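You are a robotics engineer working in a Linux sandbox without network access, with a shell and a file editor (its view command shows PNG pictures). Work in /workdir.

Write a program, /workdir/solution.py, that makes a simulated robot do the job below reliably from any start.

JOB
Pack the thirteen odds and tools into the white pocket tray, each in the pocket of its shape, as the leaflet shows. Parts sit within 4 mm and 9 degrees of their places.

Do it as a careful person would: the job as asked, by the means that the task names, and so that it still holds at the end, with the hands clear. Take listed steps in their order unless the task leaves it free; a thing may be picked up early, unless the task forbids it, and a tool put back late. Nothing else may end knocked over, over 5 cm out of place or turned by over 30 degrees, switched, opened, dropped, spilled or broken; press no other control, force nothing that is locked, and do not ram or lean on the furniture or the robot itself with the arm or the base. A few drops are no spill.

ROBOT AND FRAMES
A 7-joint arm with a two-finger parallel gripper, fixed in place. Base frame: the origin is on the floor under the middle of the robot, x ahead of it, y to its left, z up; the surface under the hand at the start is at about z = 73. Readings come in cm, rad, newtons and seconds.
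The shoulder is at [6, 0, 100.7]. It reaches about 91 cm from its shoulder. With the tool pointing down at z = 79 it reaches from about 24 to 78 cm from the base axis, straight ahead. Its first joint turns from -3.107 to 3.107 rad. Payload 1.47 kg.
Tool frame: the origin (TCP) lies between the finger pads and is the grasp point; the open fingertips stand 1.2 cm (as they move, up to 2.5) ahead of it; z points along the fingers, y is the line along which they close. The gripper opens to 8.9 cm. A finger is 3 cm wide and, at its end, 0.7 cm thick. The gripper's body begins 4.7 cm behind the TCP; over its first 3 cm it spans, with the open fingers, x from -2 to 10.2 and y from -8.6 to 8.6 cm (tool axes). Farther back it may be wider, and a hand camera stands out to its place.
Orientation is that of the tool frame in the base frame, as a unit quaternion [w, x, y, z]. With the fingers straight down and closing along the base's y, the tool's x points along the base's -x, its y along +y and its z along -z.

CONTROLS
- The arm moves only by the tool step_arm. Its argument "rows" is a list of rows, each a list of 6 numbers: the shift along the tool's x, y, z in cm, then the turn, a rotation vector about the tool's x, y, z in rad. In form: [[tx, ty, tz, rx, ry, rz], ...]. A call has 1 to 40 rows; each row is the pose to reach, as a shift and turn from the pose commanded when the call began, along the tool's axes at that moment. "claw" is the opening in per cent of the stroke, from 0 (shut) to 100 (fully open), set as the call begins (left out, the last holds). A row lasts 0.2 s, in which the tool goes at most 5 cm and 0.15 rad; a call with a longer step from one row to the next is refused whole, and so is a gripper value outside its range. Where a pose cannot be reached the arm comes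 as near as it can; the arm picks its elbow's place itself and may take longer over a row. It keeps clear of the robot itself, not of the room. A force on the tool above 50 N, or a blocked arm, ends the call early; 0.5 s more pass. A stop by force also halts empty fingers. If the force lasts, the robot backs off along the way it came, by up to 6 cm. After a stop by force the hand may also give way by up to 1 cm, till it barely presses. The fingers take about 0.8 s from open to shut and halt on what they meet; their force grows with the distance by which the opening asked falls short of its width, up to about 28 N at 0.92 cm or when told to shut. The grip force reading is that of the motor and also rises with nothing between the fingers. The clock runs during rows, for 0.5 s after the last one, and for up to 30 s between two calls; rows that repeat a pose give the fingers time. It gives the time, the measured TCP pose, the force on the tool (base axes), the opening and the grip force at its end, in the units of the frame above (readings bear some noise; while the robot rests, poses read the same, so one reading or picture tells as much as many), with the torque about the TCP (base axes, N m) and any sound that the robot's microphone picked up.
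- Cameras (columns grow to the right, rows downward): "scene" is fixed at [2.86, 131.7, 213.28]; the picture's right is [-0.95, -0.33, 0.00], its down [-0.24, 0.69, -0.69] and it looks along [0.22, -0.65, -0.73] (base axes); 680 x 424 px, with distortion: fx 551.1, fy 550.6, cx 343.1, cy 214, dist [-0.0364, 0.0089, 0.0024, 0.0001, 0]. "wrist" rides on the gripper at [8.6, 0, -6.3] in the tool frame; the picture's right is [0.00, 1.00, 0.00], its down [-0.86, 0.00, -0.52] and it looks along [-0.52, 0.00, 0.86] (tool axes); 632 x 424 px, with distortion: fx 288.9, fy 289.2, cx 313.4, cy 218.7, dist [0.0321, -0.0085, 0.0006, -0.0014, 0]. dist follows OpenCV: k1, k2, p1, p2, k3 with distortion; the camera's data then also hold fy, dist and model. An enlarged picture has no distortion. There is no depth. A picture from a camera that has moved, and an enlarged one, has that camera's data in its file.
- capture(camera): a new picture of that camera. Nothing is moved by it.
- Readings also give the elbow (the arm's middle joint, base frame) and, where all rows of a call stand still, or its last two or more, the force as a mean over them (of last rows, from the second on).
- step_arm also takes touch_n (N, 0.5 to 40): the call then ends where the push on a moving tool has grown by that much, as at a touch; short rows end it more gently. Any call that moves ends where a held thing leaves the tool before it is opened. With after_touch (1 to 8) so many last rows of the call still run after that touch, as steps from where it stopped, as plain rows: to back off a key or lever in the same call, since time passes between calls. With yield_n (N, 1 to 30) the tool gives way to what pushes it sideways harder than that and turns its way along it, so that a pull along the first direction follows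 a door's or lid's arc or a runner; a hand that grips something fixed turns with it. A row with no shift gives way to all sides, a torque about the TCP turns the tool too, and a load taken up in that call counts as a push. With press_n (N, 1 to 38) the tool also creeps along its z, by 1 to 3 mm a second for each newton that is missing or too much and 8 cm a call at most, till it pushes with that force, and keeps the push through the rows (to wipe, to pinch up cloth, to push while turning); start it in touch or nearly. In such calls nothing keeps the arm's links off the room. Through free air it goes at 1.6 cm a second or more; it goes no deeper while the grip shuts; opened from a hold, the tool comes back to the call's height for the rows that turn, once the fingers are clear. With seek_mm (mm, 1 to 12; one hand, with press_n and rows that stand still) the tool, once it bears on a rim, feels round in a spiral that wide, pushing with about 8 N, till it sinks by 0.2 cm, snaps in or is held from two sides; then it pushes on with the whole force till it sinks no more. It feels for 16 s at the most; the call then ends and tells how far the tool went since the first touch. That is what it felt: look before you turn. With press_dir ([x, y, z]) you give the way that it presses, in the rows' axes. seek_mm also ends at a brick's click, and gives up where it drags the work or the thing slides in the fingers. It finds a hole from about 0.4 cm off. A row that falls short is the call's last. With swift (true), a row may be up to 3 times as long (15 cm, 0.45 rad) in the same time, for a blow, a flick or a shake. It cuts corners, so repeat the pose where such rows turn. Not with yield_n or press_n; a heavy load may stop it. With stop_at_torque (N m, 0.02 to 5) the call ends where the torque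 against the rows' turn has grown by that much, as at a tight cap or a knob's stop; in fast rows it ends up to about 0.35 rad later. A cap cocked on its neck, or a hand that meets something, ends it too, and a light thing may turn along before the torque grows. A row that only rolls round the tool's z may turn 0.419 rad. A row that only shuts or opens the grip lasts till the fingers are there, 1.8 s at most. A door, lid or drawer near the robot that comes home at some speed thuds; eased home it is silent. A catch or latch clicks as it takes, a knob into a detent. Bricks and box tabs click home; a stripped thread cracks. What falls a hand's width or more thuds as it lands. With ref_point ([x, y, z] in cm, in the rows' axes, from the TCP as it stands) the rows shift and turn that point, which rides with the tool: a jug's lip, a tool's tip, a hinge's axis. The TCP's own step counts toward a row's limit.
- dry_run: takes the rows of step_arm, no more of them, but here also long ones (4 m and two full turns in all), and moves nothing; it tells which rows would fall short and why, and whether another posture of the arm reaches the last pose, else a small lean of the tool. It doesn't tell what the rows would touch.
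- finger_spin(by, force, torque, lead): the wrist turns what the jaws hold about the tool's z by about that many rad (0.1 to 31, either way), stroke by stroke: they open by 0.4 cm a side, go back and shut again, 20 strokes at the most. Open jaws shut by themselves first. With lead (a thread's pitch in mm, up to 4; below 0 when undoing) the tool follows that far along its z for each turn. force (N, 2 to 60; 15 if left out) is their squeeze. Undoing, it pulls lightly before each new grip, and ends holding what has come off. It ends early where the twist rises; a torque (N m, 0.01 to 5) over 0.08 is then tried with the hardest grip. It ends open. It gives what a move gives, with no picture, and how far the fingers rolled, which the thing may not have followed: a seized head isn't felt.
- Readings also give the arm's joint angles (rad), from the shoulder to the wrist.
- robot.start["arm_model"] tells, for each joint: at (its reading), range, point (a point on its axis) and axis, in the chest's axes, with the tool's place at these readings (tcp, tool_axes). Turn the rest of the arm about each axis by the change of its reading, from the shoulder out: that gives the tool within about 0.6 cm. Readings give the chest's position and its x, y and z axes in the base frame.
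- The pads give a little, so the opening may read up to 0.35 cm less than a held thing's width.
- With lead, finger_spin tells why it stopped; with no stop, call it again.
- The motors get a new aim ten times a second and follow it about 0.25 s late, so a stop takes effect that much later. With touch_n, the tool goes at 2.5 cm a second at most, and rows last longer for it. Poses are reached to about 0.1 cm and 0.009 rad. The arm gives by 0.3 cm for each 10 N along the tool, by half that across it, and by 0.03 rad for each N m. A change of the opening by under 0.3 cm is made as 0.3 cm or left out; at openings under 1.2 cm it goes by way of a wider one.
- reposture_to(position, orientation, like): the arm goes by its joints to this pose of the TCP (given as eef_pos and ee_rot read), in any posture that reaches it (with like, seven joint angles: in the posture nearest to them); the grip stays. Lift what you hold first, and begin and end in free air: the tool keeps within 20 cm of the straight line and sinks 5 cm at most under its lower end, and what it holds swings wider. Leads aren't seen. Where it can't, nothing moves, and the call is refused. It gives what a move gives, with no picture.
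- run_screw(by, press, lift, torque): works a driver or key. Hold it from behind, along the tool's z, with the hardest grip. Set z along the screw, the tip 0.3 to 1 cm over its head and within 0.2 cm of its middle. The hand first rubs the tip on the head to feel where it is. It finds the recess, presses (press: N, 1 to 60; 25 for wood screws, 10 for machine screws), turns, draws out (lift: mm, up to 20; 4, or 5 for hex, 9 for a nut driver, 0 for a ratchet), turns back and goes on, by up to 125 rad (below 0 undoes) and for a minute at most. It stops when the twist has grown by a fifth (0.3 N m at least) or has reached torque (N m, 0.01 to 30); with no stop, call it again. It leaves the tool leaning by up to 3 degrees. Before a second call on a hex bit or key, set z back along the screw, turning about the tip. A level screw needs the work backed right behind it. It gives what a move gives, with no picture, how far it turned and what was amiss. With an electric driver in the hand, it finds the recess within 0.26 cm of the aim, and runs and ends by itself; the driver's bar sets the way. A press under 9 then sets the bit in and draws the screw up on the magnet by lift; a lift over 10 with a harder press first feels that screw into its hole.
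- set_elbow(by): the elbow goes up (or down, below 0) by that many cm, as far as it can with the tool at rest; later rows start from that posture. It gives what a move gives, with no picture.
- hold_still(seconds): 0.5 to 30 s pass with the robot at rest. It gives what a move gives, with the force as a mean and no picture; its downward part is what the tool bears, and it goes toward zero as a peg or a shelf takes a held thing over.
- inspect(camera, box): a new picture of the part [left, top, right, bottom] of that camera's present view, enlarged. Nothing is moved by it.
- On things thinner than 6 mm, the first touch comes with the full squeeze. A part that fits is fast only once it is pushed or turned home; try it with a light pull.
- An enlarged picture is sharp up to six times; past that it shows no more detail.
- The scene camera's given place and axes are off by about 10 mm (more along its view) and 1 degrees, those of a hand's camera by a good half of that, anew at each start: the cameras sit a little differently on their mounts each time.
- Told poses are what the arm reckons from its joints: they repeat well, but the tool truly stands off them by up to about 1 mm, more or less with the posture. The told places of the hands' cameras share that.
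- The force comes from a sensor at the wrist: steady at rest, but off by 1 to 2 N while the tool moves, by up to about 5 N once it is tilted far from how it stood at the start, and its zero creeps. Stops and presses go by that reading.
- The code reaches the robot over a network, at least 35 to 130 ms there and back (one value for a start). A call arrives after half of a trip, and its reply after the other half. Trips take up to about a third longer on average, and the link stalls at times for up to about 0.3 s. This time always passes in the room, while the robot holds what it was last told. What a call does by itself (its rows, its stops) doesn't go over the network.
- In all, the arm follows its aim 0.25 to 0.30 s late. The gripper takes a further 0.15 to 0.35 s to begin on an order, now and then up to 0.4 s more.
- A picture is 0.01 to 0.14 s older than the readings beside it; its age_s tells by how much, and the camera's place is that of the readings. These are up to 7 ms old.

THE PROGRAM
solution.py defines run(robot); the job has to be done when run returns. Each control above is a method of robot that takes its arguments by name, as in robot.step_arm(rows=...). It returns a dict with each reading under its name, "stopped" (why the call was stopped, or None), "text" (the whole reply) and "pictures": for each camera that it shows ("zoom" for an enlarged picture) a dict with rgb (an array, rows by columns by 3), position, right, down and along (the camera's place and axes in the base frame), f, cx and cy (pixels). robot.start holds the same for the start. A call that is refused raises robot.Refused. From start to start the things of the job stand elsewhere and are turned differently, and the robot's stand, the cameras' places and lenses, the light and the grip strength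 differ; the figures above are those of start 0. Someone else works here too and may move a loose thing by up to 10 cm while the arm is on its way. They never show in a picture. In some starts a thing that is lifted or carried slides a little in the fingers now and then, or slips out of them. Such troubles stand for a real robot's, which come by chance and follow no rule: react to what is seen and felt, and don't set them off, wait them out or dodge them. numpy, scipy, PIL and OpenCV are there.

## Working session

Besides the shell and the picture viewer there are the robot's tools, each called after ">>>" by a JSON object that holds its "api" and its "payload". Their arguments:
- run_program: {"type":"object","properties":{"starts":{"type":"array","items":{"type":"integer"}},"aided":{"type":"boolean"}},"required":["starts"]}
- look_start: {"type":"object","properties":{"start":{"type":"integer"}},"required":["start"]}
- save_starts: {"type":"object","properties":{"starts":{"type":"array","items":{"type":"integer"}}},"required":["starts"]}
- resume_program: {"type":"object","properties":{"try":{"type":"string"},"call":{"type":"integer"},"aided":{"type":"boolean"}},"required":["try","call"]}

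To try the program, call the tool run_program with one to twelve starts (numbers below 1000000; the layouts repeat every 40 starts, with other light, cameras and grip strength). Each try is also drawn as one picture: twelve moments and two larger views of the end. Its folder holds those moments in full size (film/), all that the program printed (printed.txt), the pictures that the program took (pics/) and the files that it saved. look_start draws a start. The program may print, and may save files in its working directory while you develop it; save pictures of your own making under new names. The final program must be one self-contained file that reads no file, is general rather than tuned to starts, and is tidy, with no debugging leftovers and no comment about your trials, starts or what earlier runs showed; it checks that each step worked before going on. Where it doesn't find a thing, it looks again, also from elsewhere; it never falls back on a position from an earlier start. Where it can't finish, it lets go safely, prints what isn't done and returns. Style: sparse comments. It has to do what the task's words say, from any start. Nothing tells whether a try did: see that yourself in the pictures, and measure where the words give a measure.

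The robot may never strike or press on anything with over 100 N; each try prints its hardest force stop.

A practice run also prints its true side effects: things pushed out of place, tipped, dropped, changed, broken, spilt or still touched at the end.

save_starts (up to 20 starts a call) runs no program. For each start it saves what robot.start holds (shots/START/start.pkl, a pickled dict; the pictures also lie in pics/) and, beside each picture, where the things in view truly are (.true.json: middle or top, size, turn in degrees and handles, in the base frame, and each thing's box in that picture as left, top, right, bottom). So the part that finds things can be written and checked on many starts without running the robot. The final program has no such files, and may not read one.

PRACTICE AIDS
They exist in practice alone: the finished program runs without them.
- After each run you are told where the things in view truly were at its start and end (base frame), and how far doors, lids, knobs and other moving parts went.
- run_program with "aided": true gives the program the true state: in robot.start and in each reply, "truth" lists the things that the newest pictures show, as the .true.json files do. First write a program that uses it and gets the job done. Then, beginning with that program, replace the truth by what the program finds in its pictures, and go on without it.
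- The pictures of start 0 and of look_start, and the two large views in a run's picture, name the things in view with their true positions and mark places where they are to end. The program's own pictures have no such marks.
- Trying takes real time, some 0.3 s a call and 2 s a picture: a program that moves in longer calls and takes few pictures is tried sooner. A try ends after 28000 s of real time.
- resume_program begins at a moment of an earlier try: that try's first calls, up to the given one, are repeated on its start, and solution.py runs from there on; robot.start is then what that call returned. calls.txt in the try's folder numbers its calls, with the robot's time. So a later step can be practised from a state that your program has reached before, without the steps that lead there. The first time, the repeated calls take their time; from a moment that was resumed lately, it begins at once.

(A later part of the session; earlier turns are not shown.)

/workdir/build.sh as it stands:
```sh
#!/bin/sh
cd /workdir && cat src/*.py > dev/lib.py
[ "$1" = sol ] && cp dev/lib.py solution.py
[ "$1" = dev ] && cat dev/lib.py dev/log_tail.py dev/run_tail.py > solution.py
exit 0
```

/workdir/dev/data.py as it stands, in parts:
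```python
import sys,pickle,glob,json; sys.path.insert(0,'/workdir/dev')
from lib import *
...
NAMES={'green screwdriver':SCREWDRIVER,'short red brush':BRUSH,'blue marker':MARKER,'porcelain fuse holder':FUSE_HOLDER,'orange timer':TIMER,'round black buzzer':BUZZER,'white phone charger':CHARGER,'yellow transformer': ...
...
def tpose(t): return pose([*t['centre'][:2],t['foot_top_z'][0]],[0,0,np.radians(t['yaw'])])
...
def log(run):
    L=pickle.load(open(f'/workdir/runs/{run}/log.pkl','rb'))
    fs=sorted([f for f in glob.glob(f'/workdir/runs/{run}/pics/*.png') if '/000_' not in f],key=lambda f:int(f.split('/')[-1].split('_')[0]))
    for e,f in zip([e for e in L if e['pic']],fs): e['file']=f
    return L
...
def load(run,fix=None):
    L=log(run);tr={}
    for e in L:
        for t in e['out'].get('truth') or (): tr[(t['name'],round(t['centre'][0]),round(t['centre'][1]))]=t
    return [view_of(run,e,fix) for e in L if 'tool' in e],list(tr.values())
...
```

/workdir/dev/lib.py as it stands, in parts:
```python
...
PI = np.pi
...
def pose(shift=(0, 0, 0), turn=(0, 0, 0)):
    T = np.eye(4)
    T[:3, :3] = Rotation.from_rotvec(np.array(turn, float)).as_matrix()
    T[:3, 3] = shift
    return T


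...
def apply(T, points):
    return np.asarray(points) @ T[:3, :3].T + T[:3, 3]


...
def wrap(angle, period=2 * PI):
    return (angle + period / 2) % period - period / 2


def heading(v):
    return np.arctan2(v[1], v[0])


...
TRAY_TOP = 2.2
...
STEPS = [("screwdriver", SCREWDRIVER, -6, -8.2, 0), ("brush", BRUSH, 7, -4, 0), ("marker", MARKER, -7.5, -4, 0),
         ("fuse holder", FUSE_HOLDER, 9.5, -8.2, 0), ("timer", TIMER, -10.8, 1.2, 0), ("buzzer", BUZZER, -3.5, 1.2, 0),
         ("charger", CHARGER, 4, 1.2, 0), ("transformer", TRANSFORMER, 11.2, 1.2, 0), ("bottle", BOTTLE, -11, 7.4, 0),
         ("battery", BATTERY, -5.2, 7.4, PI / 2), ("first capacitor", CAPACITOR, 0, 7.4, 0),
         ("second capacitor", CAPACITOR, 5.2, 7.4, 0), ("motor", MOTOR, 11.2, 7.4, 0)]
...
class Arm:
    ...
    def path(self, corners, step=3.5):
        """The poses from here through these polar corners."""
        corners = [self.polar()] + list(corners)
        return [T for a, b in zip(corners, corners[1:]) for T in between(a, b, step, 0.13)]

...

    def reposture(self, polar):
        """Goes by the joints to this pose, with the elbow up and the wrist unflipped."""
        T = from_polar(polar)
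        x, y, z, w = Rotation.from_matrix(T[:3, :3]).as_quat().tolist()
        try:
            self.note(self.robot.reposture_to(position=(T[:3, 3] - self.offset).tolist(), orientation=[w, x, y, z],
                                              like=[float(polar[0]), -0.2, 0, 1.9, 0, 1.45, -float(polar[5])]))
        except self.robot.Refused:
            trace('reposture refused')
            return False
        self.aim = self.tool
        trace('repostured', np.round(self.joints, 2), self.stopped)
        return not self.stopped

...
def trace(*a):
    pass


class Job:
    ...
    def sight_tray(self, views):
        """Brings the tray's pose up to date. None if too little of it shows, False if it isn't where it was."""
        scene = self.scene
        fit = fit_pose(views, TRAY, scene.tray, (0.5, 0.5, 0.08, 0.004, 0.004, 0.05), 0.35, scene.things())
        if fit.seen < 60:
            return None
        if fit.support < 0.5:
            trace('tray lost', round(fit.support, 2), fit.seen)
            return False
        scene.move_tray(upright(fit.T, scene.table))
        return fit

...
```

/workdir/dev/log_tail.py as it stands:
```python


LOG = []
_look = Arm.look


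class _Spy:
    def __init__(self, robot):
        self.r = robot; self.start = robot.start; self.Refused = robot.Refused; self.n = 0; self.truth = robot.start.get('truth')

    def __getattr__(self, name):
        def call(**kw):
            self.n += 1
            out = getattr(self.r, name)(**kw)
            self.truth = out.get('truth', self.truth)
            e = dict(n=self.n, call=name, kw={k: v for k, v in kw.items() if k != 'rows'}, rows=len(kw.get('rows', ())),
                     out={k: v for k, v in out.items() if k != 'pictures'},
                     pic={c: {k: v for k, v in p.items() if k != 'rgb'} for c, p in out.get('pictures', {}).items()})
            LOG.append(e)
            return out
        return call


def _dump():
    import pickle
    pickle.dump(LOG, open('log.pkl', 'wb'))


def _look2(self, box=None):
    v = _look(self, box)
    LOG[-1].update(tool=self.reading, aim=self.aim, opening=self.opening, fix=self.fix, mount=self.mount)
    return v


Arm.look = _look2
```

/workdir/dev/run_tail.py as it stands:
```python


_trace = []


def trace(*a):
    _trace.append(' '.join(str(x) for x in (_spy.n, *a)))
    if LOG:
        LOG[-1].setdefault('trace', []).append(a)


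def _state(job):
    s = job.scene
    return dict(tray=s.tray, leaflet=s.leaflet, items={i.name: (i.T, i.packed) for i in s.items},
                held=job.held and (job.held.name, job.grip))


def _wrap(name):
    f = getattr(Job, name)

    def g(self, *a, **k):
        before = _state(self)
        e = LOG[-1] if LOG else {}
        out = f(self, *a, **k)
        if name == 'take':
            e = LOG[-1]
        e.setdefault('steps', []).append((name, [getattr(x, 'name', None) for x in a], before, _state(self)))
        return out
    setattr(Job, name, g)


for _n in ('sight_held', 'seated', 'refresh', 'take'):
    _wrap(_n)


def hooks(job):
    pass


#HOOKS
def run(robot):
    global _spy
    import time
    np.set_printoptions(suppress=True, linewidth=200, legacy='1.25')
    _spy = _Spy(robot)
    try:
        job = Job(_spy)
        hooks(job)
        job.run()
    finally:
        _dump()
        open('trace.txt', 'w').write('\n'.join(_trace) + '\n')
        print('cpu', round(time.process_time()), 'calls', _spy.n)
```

```bash
cd /workdir && cat > dev/judge.py <<'EOF'
"""verdict per run from the last truth seen + trace summary (aided runs)"""
import sys,os; sys.path.insert(0,'/workdir/dev')
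from data import *
def verdict(things):
    tray=tpose([t for t in things if 'tray' in t['name']][0]);bad=[];worst=0
    for name,P,x,y,turn in STEPS:
        seat=tray@pose((x,y,TRAY_TOP-P.depth),(0,0,turn));mid=apply(seat,P.middle)
        ts=[t for t in things if NAMES.get(t['name']) is P]
        if not ts: bad.append(name+' unseen');continue
        t=min(ts,key=lambda t:np.linalg.norm(t['centre']-mid));d=np.linalg.norm(t['centre']-mid)
        n=P.repeats or P.turns;a=abs(np.degrees(wrap(np.radians(t['yaw'])-heading(seat[:3,0]),2*PI/n))) if n else 0
        worst=max(worst,d)
        if d>.35 or a>8 or t['tilt']>5: bad.append(f'{name} {d:.1f}cm {a:.0f}deg tilt {t["tilt"]}')
    return bad or f'ALL IN ({worst:.2f})'
for pat in sys.argv[1:]:
  for r in sorted(map(os.path.basename,glob.glob(f'/workdir/runs/{pat}*' if '_' not in pat else f'/workdir/runs/{pat}')),key=lambda r:(r[:3],int(r.split('start')[1].split('_')[0]))):
    tr=open(f'/workdir/runs/{r}/trace.txt').read().split('\n')
    order=[]
    for l in tr:
        w=l.split()
        if len(w)>2 and w[1]=='move':
            nm=' '.join(w[2:4]) if w[2] in('fuse','first','second') else w[2]
            if not order or order[-1]!=nm: order.append(nm)
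    cnt=lambda k:sum(k in l for l in tr)
    L=pickle.load(open(f'/workdir/runs/{r}/log.pkl','rb'));th=[t for e in [e for e in L if e['call']=='capture'][-2:] for t in e['out'].get('truth') or ()]
    print(r,verdict(th) if any('tray' in t['name'] for t in th) else '-','order ok' if order==[s[0] for s in STEPS] else order,{k.strip():cnt(k) for k in('slipped',' slid ','lowered','askew','no room',' dry ','tray lost','reposture','down False',' short ') if cnt(k)},open(f'/workdir/runs/{r}/printed.txt').read().strip()[-200:].replace('\n',' | '))
EOF
./build.sh dev; python dev/judge.py 013
```

```text
013_start2 ['marker 0.1cm 0deg tilt 12', 'timer 0.0cm 13deg tilt 0', 'second capacitor 0.1cm 12deg tilt 0'] order ok {'lowered': 13, 'askew': 1} cpu 37 calls 365
013_start5 ['first capacitor 0.0cm 14deg tilt 0'] order ok {'slid': 1, 'lowered': 14, 'askew': 1} cpu 37 calls 373
013_start6 ['timer 0.1cm 15deg tilt 0'] order ok {'lowered': 14} cpu 37 calls 371
013_start15 ['first capacitor 0.2cm 13deg tilt 0', 'second capacitor 0.2cm 10deg tilt 0'] order ok {'lowered': 14, 'reposture': 1} cpu 37 calls 372
```

>>> {"api": "run_program", "payload": {"starts": [0,7,16,17,19,21,23,26], "aided": true}}

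```text
start 0: the program ran to its end; ended at 1441 s after 967 calls; force stops 0; side effects: none; picture: runs/014_start0/film.png
truly, at the start (base frame, cm): white pocket tray middle [45.4, 17.7, 74.1], turned -90.0 degrees; green screwdriver middle [34.0, 39.0, 74.2], turned 176.0 degrees; short red brush middle [49.8, -7.8, 73.9], turned -21.0 degrees; blue marker middle [60.4, 42.8, 74.0], turned 89.0 degrees; porcelain fuse holder middle [35.5, -13.6, 74.2], turned 106.0 degrees; orange timer middle [31.1, -2.7, 74.5], turned -97.0 degrees; round black buzzer middle [64.4, -17.4, 74.0], turned -176.0 degrees; white phone charger middle [52.6, 42.8, 74.4], turned -15.0 degrees; yellow transformer middle [29.6, 6.3, 74.8], turned -19.0 degrees; dark red scent bottle middle [28.1, 34.1, 76.4], turned 7.0 degrees; teal block battery middle [38.8, 55.5, 75.4], turned -29.0 degrees; tall blue capacitor middle [61.7, 30.8, 75.1], turned 82.0 degrees; tall blue capacitor middle [61.9, 0.4, 75.1], turned 2.0 degrees; round silver motor middle [28.3, 48.6, 75.6], turned 2.0 degrees
truly, at the end (base frame, cm): white pocket tray middle [43.7, 18.3, 74.1], turned -94.0 degrees; green screwdriver middle [36.0, 24.8, 75.1], turned -95.0 degrees; short red brush middle [39.2, 11.4, 75.3], turned -95.0 degrees; blue marker middle [40.1, 26.1, 75.3], turned -94.0 degrees; porcelain fuse holder middle [34.8, 9.5, 75.2], turned 86.0 degrees; orange timer middle [45.8, 29.0, 75.6], turned -93.0 degrees; round black buzzer middle [47.5, 9.1, 76.2], turned -170.0 degrees; white phone charger middle [44.6, 14.2, 75.4], turned -95.0 degrees; yellow transformer middle [43.9, 7.0, 75.7], turned -93.0 degrees; dark red scent bottle middle [52.0, 28.8, 77.0], turned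 86.0 degrees; teal block battery middle [51.6, 22.9, 76.0], turned -5.0 degrees; tall blue capacitor middle [50.7, 12.4, 75.7], turned 88.0 degrees; tall blue capacitor middle [51.2, 17.8, 75.7], turned -85.0 degrees; round silver motor middle [50.2, 6.6, 76.2], turned -46.0 degrees; leaflet middle [78.1, 23.8, 86.3], turned -98.0 degrees
Not done: brush, buzzer
cpu 122 calls 967

start 7: the program ran to its end; ended at 1138 s after 816 calls; force stops 0; side effects: none; picture: runs/014_start7/film.png
truly, at the start (base frame, cm): white pocket tray middle [53.0, 41.9, 74.1], turned 125.0 degrees; green screwdriver middle [9.2, 54.6, 74.2], turned -177.0 degrees; short red brush middle [78.1, 21.8, 73.9], turned 95.0 degrees; blue marker middle [39.8, 65.4, 74.0], turned -69.0 degrees; porcelain fuse holder middle [61.9, 9.1, 74.2], turned -142.0 degrees; orange timer middle [38.9, 22.6, 74.5], turned 34.0 degrees; round black buzzer middle [52.1, 7.3, 74.0], turned 36.0 degrees; white phone charger middle [30.6, 52.6, 74.4], turned -94.0 degrees; yellow transformer middle [50.7, 15.4, 74.8], turned 114.0 degrees; dark red scent bottle middle [30.9, 33.8, 76.4], turned 46.0 degrees; teal block battery middle [26.0, 40.8, 75.4], turned 153.0 degrees; tall blue capacitor middle [20.4, 53.0, 75.1], turned 144.0 degrees; tall blue capacitor middle [65.8, 5.9, 75.1], turned 11.0 degrees; round silver motor middle [26.3, 60.7, 75.6], turned -105.0 degrees; stub aerial middle [6.7, 66.1, 76.5], turned -45.0 degrees
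truly, at the end (base frame, cm): white pocket tray middle [53.0, 41.9, 74.1], turned 125.0 degrees; green screwdriver middle [63.3, 41.7, 75.1], turned 126.0 degrees; short red brush middle [52.1, 50.0, 75.3], turned 125.0 degrees; blue marker middle [60.6, 38.1, 75.3], turned 126.0 degrees; porcelain fuse holder middle [54.3, 54.4, 75.2], turned -55.0 degrees; orange timer middle [58.3, 32.3, 75.6], turned 37.0 degrees; round black buzzer middle [54.2, 38.4, 75.2], turned 44.0 degrees; white phone charger middle [49.7, 44.5, 75.4], turned 126.0 degrees; yellow transformer middle [45.6, 50.2, 75.7], turned 125.0 degrees; dark red scent bottle middle [53.4, 28.7, 77.0], turned 126.0 degrees; teal block battery middle [50.0, 33.5, 76.0], turned -145.0 degrees; tall blue capacitor middle [47.0, 37.7, 75.7], turned 126.0 degrees; tall blue capacitor middle [62.1, 18.5, 74.2], turned 108.0 degrees; round silver motor middle [40.6, 46.8, 76.2], turned -99.0 degrees; leaflet middle [69.2, 64.0, 86.3], turned -37.0 degrees
Not done: second capacitor
cpu 101 calls 816

start 16: the program ran to its end; ended at 554 s after 369 calls; force stops 0; side effects: none; picture: runs/014_start16/film.png
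truly, at the start (base frame, cm): white pocket tray middle [42.4, 32.0, 74.1], turned -124.0 degrees; green screwdriver middle [31.9, 62.4, 74.2], turned 17.0 degrees; short red brush middle [85.5, 19.0, 73.9], turned -122.0 degrees; blue marker middle [55.4, 48.4, 74.0], turned 138.0 degrees; porcelain fuse holder middle [68.3, 1.2, 74.2], turned -119.0 degrees; orange timer middle [63.6, 11.6, 74.5], turned -30.0 degrees; round black buzzer middle [66.1, 20.2, 74.0], turned -121.0 degrees; white phone charger middle [26.1, 41.0, 74.4], turned -38.0 degrees; yellow transformer middle [50.1, 8.8, 74.8], turned 7.0 degrees; dark red scent bottle middle [13.8, 52.1, 76.4], turned -110.0 degrees; teal block battery middle [34.3, 49.2, 75.4], turned 115.0 degrees; tall blue capacitor middle [15.2, 41.2, 75.1], turned 114.0 degrees; tall blue capacitor middle [58.3, 15.6, 75.1], turned -36.0 degrees; round silver motor middle [19.4, 34.1, 75.6], turned 83.0 degrees
truly, at the end (base frame, cm): white pocket tray middle [42.4, 32.0, 74.1], turned -124.0 degrees; green screwdriver middle [38.9, 41.5, 75.1], turned -124.0 degrees; short red brush middle [35.1, 28.6, 75.3], turned -124.0 degrees; blue marker middle [43.1, 40.6, 75.3], turned -124.0 degrees; porcelain fuse holder middle [30.3, 28.8, 75.2], turned -125.0 degrees; orange timer middle [49.4, 40.4, 75.6], turned -35.0 degrees; round black buzzer middle [45.4, 34.2, 75.2], turned -113.0 degrees; white phone charger middle [41.1, 28.1, 75.4], turned -124.0 degrees; yellow transformer middle [37.1, 22.1, 75.7], turned 56.0 degrees; dark red scent bottle middle [54.8, 36.9, 77.0], turned -124.0 degrees; teal block battery middle [51.4, 32.3, 76.0], turned -34.0 degrees; tall blue capacitor middle [45.5, 23.4, 75.7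], turned 48.0 degrees; tall blue capacitor middle [48.6, 27.8, 75.7], turned -124.0 degrees; round silver motor middle [42.2, 18.6, 76.2], turned 82.0 degrees; leaflet middle [71.2, 54.2, 86.3], turned -51.0 degrees; stub aerial middle [6.7, 59.0, 76.5], turned -45.0 degrees
cpu 87 calls 369

start 17: the program ran to its end; ended at 864 s after 541 calls; force stops 0; side effects: none; picture: runs/014_start17/film.png
truly, at the start (base frame, cm): white pocket tray middle [50.6, 26.9, 74.1], turned 126.0 degrees; green screwdriver middle [26.7, 51.1, 74.2], turned 28.0 degrees; short red brush middle [46.5, 3.4, 73.9], turned -80.0 degrees; blue marker middle [32.4, 45.8, 74.0], turned -133.0 degrees; porcelain fuse holder middle [60.5, -1.3, 74.2], turned 54.0 degrees; orange timer middle [67.3, 7.1, 74.5], turned -99.0 degrees; round black buzzer middle [84.2, 16.2, 74.0], turned 35.0 degrees; white phone charger middle [24.9, 24.2, 74.4], turned -110.0 degrees; yellow transformer middle [68.2, -5.4, 74.8], turned -94.0 degrees; dark red scent bottle middle [22.5, 35.6, 76.4], turned 23.0 degrees; teal block battery middle [34.3, 42.4, 75.4], turned -131.0 degrees; tall blue capacitor middle [34.8, 11.1, 75.1], turned -70.0 degrees; round silver motor middle [28.3, 16.8, 75.6], turned 168.0 degrees
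truly, at the end (base frame, cm): white pocket tray middle [50.6, 26.9, 74.1], turned 126.0 degrees; green screwdriver middle [60.7, 27.0, 75.1], turned 126.0 degrees; short red brush middle [46.5, 3.4, 73.9], turned -80.0 degrees; blue marker middle [58.3, 23.3, 75.3], turned 126.0 degrees; porcelain fuse holder middle [51.7, 39.5, 75.2], turned 126.0 degrees; orange timer middle [56.1, 17.5, 75.6], turned -114.0 degrees; round black buzzer middle [51.8, 23.4, 75.2], turned 43.0 degrees; white phone charger middle [47.3, 29.5, 75.4], turned 126.0 degrees; yellow transformer middle [43.1, 35.3, 75.7], turned -54.0 degrees; dark red scent bottle middle [51.2, 13.7, 77.0], turned -53.0 degrees; teal block battery middle [47.8, 18.3, 76.0], turned -144.0 degrees; tall blue capacitor middle [41.6, 26.8, 75.7], turned 123.0 degrees; tall blue capacitor middle [44.7, 22.7, 75.7], turned -58.0 degrees; round silver motor middle [38.0, 31.6, 76.2], turned 171.0 degrees; leaflet middle [71.2, 47.5, 86.3], turned -40.0 degrees
Not done: brush
cpu 179 calls 541

start 19: the simulator could not run this start; take another

start 21: the program ran to its end; ended at 768 s after 532 calls; force stops 0; side effects: none; picture: runs/014_start21/film.png
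truly, at the start (base frame, cm): white pocket tray middle [39.9, 38.4, 74.1], turned -41.0 degrees; green screwdriver middle [20.3, 68.9, 74.2], turned -143.0 degrees; short red brush middle [61.4, 16.2, 73.9], turned -24.0 degrees; blue marker middle [36.3, 64.9, 74.0], turned -50.0 degrees; porcelain fuse holder middle [30.3, 23.3, 74.2], turned -66.0 degrees; orange timer middle [65.2, 30.5, 74.5], turned -26.0 degrees; round black buzzer middle [53.2, 49.0, 74.0], turned -177.0 degrees; white phone charger middle [3.2, 52.7, 74.4], turned -126.0 degrees; yellow transformer middle [51.1, 16.2, 74.8], turned -71.0 degrees; dark red scent bottle middle [36.1, 74.8, 76.4], turned 49.0 degrees; teal block battery middle [12.9, 60.0, 75.4], turned 62.0 degrees; tall blue capacitor middle [21.5, 33.0, 75.1], turned -34.0 degrees; tall blue capacitor middle [59.1, 41.6, 75.1], turned 167.0 degrees; round silver motor middle [16.0, 39.9, 75.6], turned 110.0 degrees; stub aerial middle [-0.4, 66.1, 76.5], turned -45.0 degrees; brass thumb nut middle [-11.0, 68.2, 73.7], turned -45.0 degrees
truly, at the end (base frame, cm): white pocket tray middle [40.0, 38.4, 74.1], turned -41.0 degrees; green screwdriver middle [30.2, 36.1, 75.3], turned -41.0 degrees; short red brush middle [42.5, 30.9, 75.3], turned -41.0 degrees; blue marker middle [31.6, 40.2, 75.3], turned -41.0 degrees; porcelain fuse holder middle [41.8, 26.0, 75.2], turned -41.0 degrees; orange timer middle [32.7, 46.4, 75.6], turned -13.0 degrees; round black buzzer middle [53.2, 49.0, 74.0], turned -177.0 degrees; white phone charger middle [43.9, 36.8, 75.4], turned -41.0 degrees; yellow transformer middle [49.2, 32.0, 75.7], turned -41.0 degrees; dark red scent bottle middle [36.6, 51.2, 77.0], turned 139.0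 degrees; teal block battery middle [41.0, 47.4, 76.0], turned 49.0 degrees; tall blue capacitor middle [48.8, 40.6, 75.7], turned -39.0 degrees; tall blue capacitor middle [44.8, 44.1, 75.7], turned 145.0 degrees; round silver motor middle [53.4, 36.7, 76.2], turned 110.0 degrees; leaflet middle [62.5, 63.7, 86.3], turned -51.0 degrees
Not done: buzzer
cpu 104 calls 532

start 23: the program ran to its end; ended at 1125 s after 723 calls; force stops 0; side effects: none; picture: runs/014_start23/film.png
truly, at the start (base frame, cm): white pocket tray middle [52.8, 26.0, 74.1], turned -44.0 degrees; green screwdriver middle [30.3, 37.3, 74.2], turned 49.0 degrees; short red brush middle [79.5, 16.9, 73.9], turned 112.0 degrees; blue marker middle [42.2, 51.8, 74.0], turned 24.0 degrees; porcelain fuse holder middle [74.3, 4.8, 74.2], turned 35.0 degrees; orange timer middle [64.2, 1.6, 74.5], turned 84.0 degrees; round black buzzer middle [65.3, -11.8, 74.0], turned -166.0 degrees; white phone charger middle [16.9, 44.2, 74.4], turned 5.0 degrees; yellow transformer middle [70.1, 13.7, 74.8], turned 108.0 degrees; dark red scent bottle middle [62.9, 37.5, 76.4], turned 115.0 degrees; teal block battery middle [44.6, 8.8, 75.4], turned -144.0 degrees; tall blue capacitor middle [19.9, 35.1, 75.1], turned 5.0 degrees; tall blue capacitor middle [73.8, -3.8, 75.1], turned -109.0 degrees; round silver motor middle [31.5, 21.9, 75.6], turned -150.0 degrees; stub aerial middle [13.8, 52.0, 76.5], turned -45.0 degrees
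truly, at the end (base frame, cm): white pocket tray middle [52.8, 26.0, 74.1], turned -44.0 degrees; green screwdriver middle [42.8, 24.5, 75.1], turned -44.0 degrees; short red brush middle [55.1, 18.4, 75.3], turned -45.0 degrees; blue marker middle [44.5, 28.3, 75.3], turned -44.0 degrees; porcelain fuse holder middle [53.9, 13.6, 75.2], turned 136.0 degrees; orange timer middle [45.9, 34.5, 75.6], turned 75.0 degrees; round black buzzer middle [51.3, 29.4, 75.2], turned -172.0 degrees; white phone charger middle [56.6, 24.2, 75.4], turned -44.0 degrees; yellow transformer middle [61.6, 19.1, 75.7], turned -44.0 degrees; dark red scent bottle middle [50.1, 39.1, 77.0], turned 136.0 degrees; teal block battery middle [54.2, 35.0, 76.0], turned 45.0 degrees; tall blue capacitor middle [61.7, 27.6, 75.7], turned 150.0 degrees; tall blue capacitor middle [58.0, 31.5, 75.7], turned -47.0 degrees; round silver motor middle [66.1, 23.5, 76.2], turned -139.0 degrees; leaflet middle [75.7, 49.3, 86.3], turned -54.0 degrees; stub aerial middle [13.8, 52.0, 76.5], turned -45.0 degrees
cpu 132 calls 723

start 26: the program ran to its end; ended at 576 s after 382 calls; force stops 0; side effects: none; picture: runs/014_start26/film.png
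truly, at the start (base frame, cm): white pocket tray middle [50.6, 20.9, 74.1], turned -45.0 degrees; green screwdriver middle [19.8, 33.6, 74.2], turned 65.0 degrees; short red brush middle [66.0, -8.0, 73.9], turned 44.0 degrees; blue marker middle [47.9, 51.4, 74.0], turned 112.0 degrees; porcelain fuse holder middle [40.6, 5.0, 74.2], turned 60.0 degrees; orange timer middle [65.8, 4.3, 74.5], turned -138.0 degrees; round black buzzer middle [74.1, 9.1, 74.0], turned -94.0 degrees; white phone charger middle [32.5, 13.0, 74.4], turned -103.0 degrees; yellow transformer middle [83.5, 10.6, 74.8], turned -68.0 degrees; dark red scent bottle middle [53.1, 40.6, 76.4], turned 143.0 degrees; teal block battery middle [9.1, 39.3, 75.4], turned 164.0 degrees; tall blue capacitor middle [31.8, 51.7, 75.1], turned -129.0 degrees; tall blue capacitor middle [54.4, -4.6, 75.1], turned 146.0 degrees; round silver motor middle [35.7, 42.4, 75.6], turned -93.0 degrees; stub aerial middle [10.3, 48.4, 76.5], turned -45.0 degrees
truly, at the end (base frame, cm): white pocket tray middle [50.6, 20.9, 74.1], turned -45.0 degrees; green screwdriver middle [40.5, 19.4, 75.1], turned -46.0 degrees; short red brush middle [52.8, 13.0, 75.3], turned -45.0 degrees; blue marker middle [42.5, 23.3, 75.3], turned -45.0 degrees; porcelain fuse holder middle [51.5, 8.3, 75.2], turned -46.0 degrees; orange timer middle [43.8, 29.3, 75.6], turned -136.0 degrees; round black buzzer middle [49.0, 24.2, 75.2], turned -104.0 degrees; white phone charger middle [54.3, 18.9, 75.4], turned -45.0 degrees; yellow transformer middle [59.3, 13.8, 75.7], turned -44.0 degrees; dark red scent bottle middle [48.0, 33.8, 77.0], turned 135.0 degrees; teal block battery middle [52.2, 29.7, 76.0], turned 45.0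 degrees; tall blue capacitor middle [59.6, 22.5, 75.7], turned -44.0 degrees; tall blue capacitor middle [55.9, 26.1, 75.7], turned 130.0 degrees; round silver motor middle [63.8, 18.2, 76.2], turned -92.0 degrees; leaflet middle [79.2, 36.2, 86.3], turned -43.0 degrees
cpu 89 calls 382
```

```bash
cd /workdir; rm -rf runs/014_start19; python dev/judge.py 014; echo; grep -n "brush" runs/014_start17/trace.txt | cut -c1-130 | head -8;  grep "buzzer" runs/014_start21/trace.txt | cut -c1-130 | head -8; grep -A12 "seated timer" runs/014_start21/trace.txt | head -14 | cut -c1-200
```

```text
014_start0 ['marker 0.2cm 0deg tilt 8', 'buzzer 12.9cm 0deg tilt 0', 'first capacitor 0.1cm 9deg tilt 0'] order ok {'slipped': 1, 'slid': 17, 'lowered': 39, 'askew': 2, 'no room': 1, 'dry': 4, 'tray lost': 3, 'reposture': 31, 'short': 21} Not done: brush, buzzer | cpu 122 calls 967
014_start7 ['second capacitor 5.2cm 1deg tilt 0'] ['screwdriver', 'brush', 'marker', 'fuse holder', 'timer', 'buzzer', 'charger', 'transformer', 'bottle', 'battery', 'first capacitor', 'second capacitor', 'motor', 'second capacitor'] {'slipped': 1, 'slid': 3, 'lowered': 38, 'no room': 1, 'short': 1} Not done: second capacitor | cpu 101 calls 816
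014_start16 ['marker 0.2cm 0deg tilt 12', 'second capacitor 0.2cm 8deg tilt 0'] order ok {'lowered': 13, 'askew': 1} cpu 87 calls 369
014_start17 ['brush 31.7cm 154deg tilt 0'] order ok {'slid': 1, 'lowered': 13, 'reposture': 22} Not done: brush | cpu 179 calls 541
014_start21 ['screwdriver 0.3cm 0deg tilt 26', 'marker 0.2cm 0deg tilt 10', 'buzzer 16.8cm 0deg tilt 0'] order ok {'lowered': 17, 'askew': 1, 'no room': 2, 'reposture': 23} Not done: buzzer | cpu 104 calls 532
014_start23 ['marker 0.2cm 0deg tilt 10', 'second capacitor 0.1cm 14deg tilt 0'] order ok {'slipped': 3, 'slid': 12, 'lowered': 17, 'no room': 1, 'reposture': 1, 'short': 3} cpu 132 calls 723
014_start26 ALL IN (0.12) order ok {'lowered': 17} cpu 89 calls 382

6:26 found brush 0.84 [46.5  3.4 73.8] [-0. -0.  1.]
28:53 move brush True 4.4 (0, 0) [ 0.04 40.85 76.41  0.   -0.   -1.43] [ 0.7  56.05 77.97  0.01 -0.    1.5 ]
29:56 sight brush (0.55, 0.74, 1.0, array([-0.07,  0.43,  0.02]))
30:58 sight brush (0.27, 0.63, 1.0, array([-0.  , -0.02,  0.11]))
31:101 found brush 0.28 [47.7 37.4 77.1] [ 0.3 -0.1  1. ]
32:102 move brush True 3.4 (0, 0) [ 0.75 55.88 80.01  0.24 -0.08  1.49] [ 0.7  56.04 77.97 -0.01  0.    1.5 ]
33:108 sight brush (0.03, 0.2, 1.0, array([ 0.26,  0.2 , -1.19]))
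34:151 found brush 0.32 [57.1 24.5 76.8] [ 0.2 -1.  -0.2]
26 found buzzer 0.85 [53.3 49.1 74. ] [0. 0. 1.]
205 move buzzer True 3.0 (0, 0) [ 0.8  68.28 76.44  0.    0.    0.74] [ 0.91 52.61 77.73  0.   -0.    0.72]
208 sight buzzer (0.8, 0.82, 1.0, array([-0.2 , -0.15,  0.01]))
210 sight buzzer (0.32, 0.78, 1.0, array([-0.  , -0.05,  0.04]))
217 found buzzer 0.85 [38.3 41.9 75.9] [-0.   0.1 -1. ]
218 move buzzer False 5.6 (0, 0) [ 0.94 52.68 78.16 -0.99 -0.28 -1.2 ] [ 1.34 53.69 76.11 -0.    0.53  0.  ]
224 sight buzzer (0.65, 0.73, 1.0, array([-0.29, -0.17, -0.74]))
225 move buzzer False 7.8 (0, 0) [ 0.91 51.45 78.02  0.32 -0.98  0.34] [ 1.34 54.19 76.33 -0.    0.45  0.  ]
203 seated timer 0.78 [ 0.05 -0.05  0.02]
205 move buzzer True 3.0 (0, 0) [ 0.8  68.28 76.44  0.    0.    0.74] [ 0.91 52.61 77.73  0.   -0.    0.72]
208 sight buzzer (0.8, 0.82, 1.0, array([-0.2 , -0.15,  0.01]))
210 sight buzzer (0.32, 0.78, 1.0, array([-0.  , -0.05,  0.04]))
217 found buzzer 0.85 [38.3 41.9 75.9] [-0.   0.1 -1. ]
218 move buzzer False 5.6 (0, 0) [ 0.94 52.68 78.16 -0.99 -0.28 -1.2 ] [ 1.34 53.69 76.11 -0.    0.53  0.  ]
224 sight buzzer (0.65, 0.73, 1.0, array([-0.29, -0.17, -0.74]))
225 move buzzer False 7.8 (0, 0) [ 0.91 51.45 78.02  0.32 -0.98  0.34] [ 1.34 54.19 76.33 -0.    0.45  0.  ]
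231 sight buzzer (0.5, 0.7, 1.0, array([-0.25,  0.03, -0.47]))
234 repostured [ 0.76 -0.27  0.01  2.    0.    1.41  0.  ] 
238 repostured [ 0.75 -0.26  0.02  2.    0.    1.41  0.  ] 
242 repostured [ 0.74 -0.26  0.03  2.    0.    1.41 -0.  ] 
246 repostured [ 0.73 -0.26  0.04  2.    0.01  1.41 -0.  ] 
--
```

```bash
cd /workdir && t(){ grep -v " down \| gripped \| held \|repostured\| line up" runs/014_start$1/trace.txt | awk -v a=$2 -v b=$3 '$1>=a && $1<=b' | sed 's/array//; s/  */ /g' | cut -c1-105; }; grep -n "slipped" runs/014_start{0,7,23}/trace.txt; t 0 195 330 | head -60
```

```text
runs/014_start0/trace.txt:91:174 slipped buzzer
runs/014_start7/trace.txt:187:355 slipped second capacitor
runs/014_start23/trace.txt:112:215 slipped transformer
runs/014_start23/trace.txt:225:475 slipped transformer
runs/014_start23/trace.txt:296:633 slipped second capacitor
197 sight buzzer (0.87, 0.98, 1.0, ([-0.02, -0.03, -0.21]))
204 dry row 34 (row 34: joint 6 at its end (1 is at the shoulder); short by 0.5 cm and 0.035 rad; another
205 dry 2, 33, 34, 35, 36 (row 32: joint 6 at its end (1 is at the shoulder); short by 0.3 cm and 0.017 r
206 move buzzer False 10.6 (0, 0) [ 0.49 44.67 78.04 -0.33 -0.98 -0.32] [-0.21 37.18 76.19 -0. 0.57 0. ]
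212 sight buzzer (0.73, 0.82, 1.0, ([-0.17, 0.18, 0.18]))
215 sight buzzer (0.87, 0.98, 1.0, ([-0.01, -0.01, -0.2 ]))
225 move buzzer False 17.8 (0, 0) [ 0.51 46.07 78.02 -0.99 0.28 -1.86] [-0.15 43.84 76.31 0. 0.52 -0. ]
231 sight buzzer (0.74, 0.83, 1.0, ([0.03, 0.27, 0.24]))
234 sight buzzer (0.87, 0.97, 1.0, ([ 0.02, 0.06, -0.19]))
241 move buzzer False 9.9 (0, 0) [ 0.46 45.59 78.08 0.99 -0.27 1.32] [-0.15 43.85 76.28 -0. 0.53 0. ]
247 sight buzzer (0.75, 0.84, 1.0, ([ 0.15, -0.42, 0.22]))
250 sight buzzer (0.87, 0.98, 1.0, ([-0. , -0.07, -0.21]))
257 dry row 34, 35, 36 (row 34: joint 6, 7 at its end (1 is at the shoulder); short by 0.8 cm and 0.052 r
258 dry 2, 33, 34, 35, 36 (row 32: joint 6 at its end (1 is at the shoulder); short by 0.8 cm and 0.035 r
259 move buzzer False 12.0 (0, 0) [ 0.48 44.77 78.04 -0.32 -0.98 -0.31] [-0.26 38.58 76.09 -0. 0.58 0. ]
265 sight buzzer (0.75, 0.84, 1.0, ([-0.19, 0.17, 0.13]))
268 sight buzzer (0.88, 0.98, 1.0, ([-0. , 0.02, -0.16]))
278 move buzzer False 10.7 (0, 0) [ 0.51 46.19 78.05 -0.97 0.35 -1.92] [-0.15 43.88 76.23 0. 0.55 -0. ]
284 sight buzzer (0.73, 0.82, 1.0, ([0.04, 0.27, 0.21]))
287 sight buzzer (0.88, 0.98, 1.0, ([-0.02, 0. , -0.17]))
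294 move buzzer False 11.5 (0, 0) [ 0.46 45.52 78.1 0.99 -0.3 1.31] [-0.15 43.87 76.24 -0. 0.55 -0. ]
300 sight buzzer (0.51, 0.72, 1.0, ([ 0.1 , -0.34, 0.08]))
301 move buzzer False 10.2 (0, 0) [ 0.48 46.41 78.47 0.24 0.75 2.72] [ 0.87 57.87 76.26 0. 0.42 -0. ]
307 sight buzzer (0.55, 0.7, 1.0, ([-0.06, -0.04, -0.37]))
328 move charger True 2.8 (0, 0) [ 0.74 63.6 76.71 0.01 0. 0.58] [ 0.33 43. 77.73 0. 0.01 -0.33]
```

```bash
cd /workdir && cat build.sh && wc -l src/*.py && ls runs dev
```

```text
#!/bin/sh
cd /workdir && cat src/*.py > dev/lib.py
[ "$1" = sol ] && cp dev/lib.py solution.py
[ "$1" = dev ] && cat dev/lib.py dev/log_tail.py dev/run_tail.py > solution.py
exit 0
  175 src/a_geom.py
   49 src/b_colours.py
   51 src/b_models.py
   98 src/b_parts.py
  178 src/c_vision.py
   99 src/c_wtable.py
  131 src/c_zfind.py
  168 src/d_arm.py
  278 src/e_plan.py
  564 src/f_job.py
 1791 total
dev:
a.jpg
a.png
b.jpg
base.py
c.jpg
collect.py
data.py
ed.py
fit2.py
fitdims.py
fitted0.pkl
fix008.pkl
he0.pkl
judge.py
leaf.pkl
leaf.png
leaf2.png
lib.py
log_tail.py
models.py
mont.py
palette.py
run_tail.py
scene0.jpg
scene10.jpg
scene20.jpg
scene30.jpg
t.py
t_cal.py
t_cover.py
t_find.py
t_held.py
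t_joints.py
t_lying.py
t_marks.py
t_plan.py
t_seated.py
t_slide.py
t_tray.py
trayba.py
trayba2.py
views0.pkl
wrist0.jpg
wrist10.jpg
wrist20.jpg
wrist30.jpg

runs:
002_start1
004_start0
005_start0
006_start0
007_start4
008_start0
008_start1
008_start16
008_start2
008_start23
008_start30
008_start33
008_start36
008_start39
008_start6
008_start7
008_start8
009_start0
009_start1
009_start15
009_start16
009_start19
009_start2
009_start21
009_start29
009_start32
009_start5
009_start6
009_start7
010_start0
011_start0
011_start1
011_start7
012_start0
013_start15
013_start2
013_start5
013_start6
014_start0
014_start16
014_start17
014_start21
014_start23
014_start26
014_start7
```

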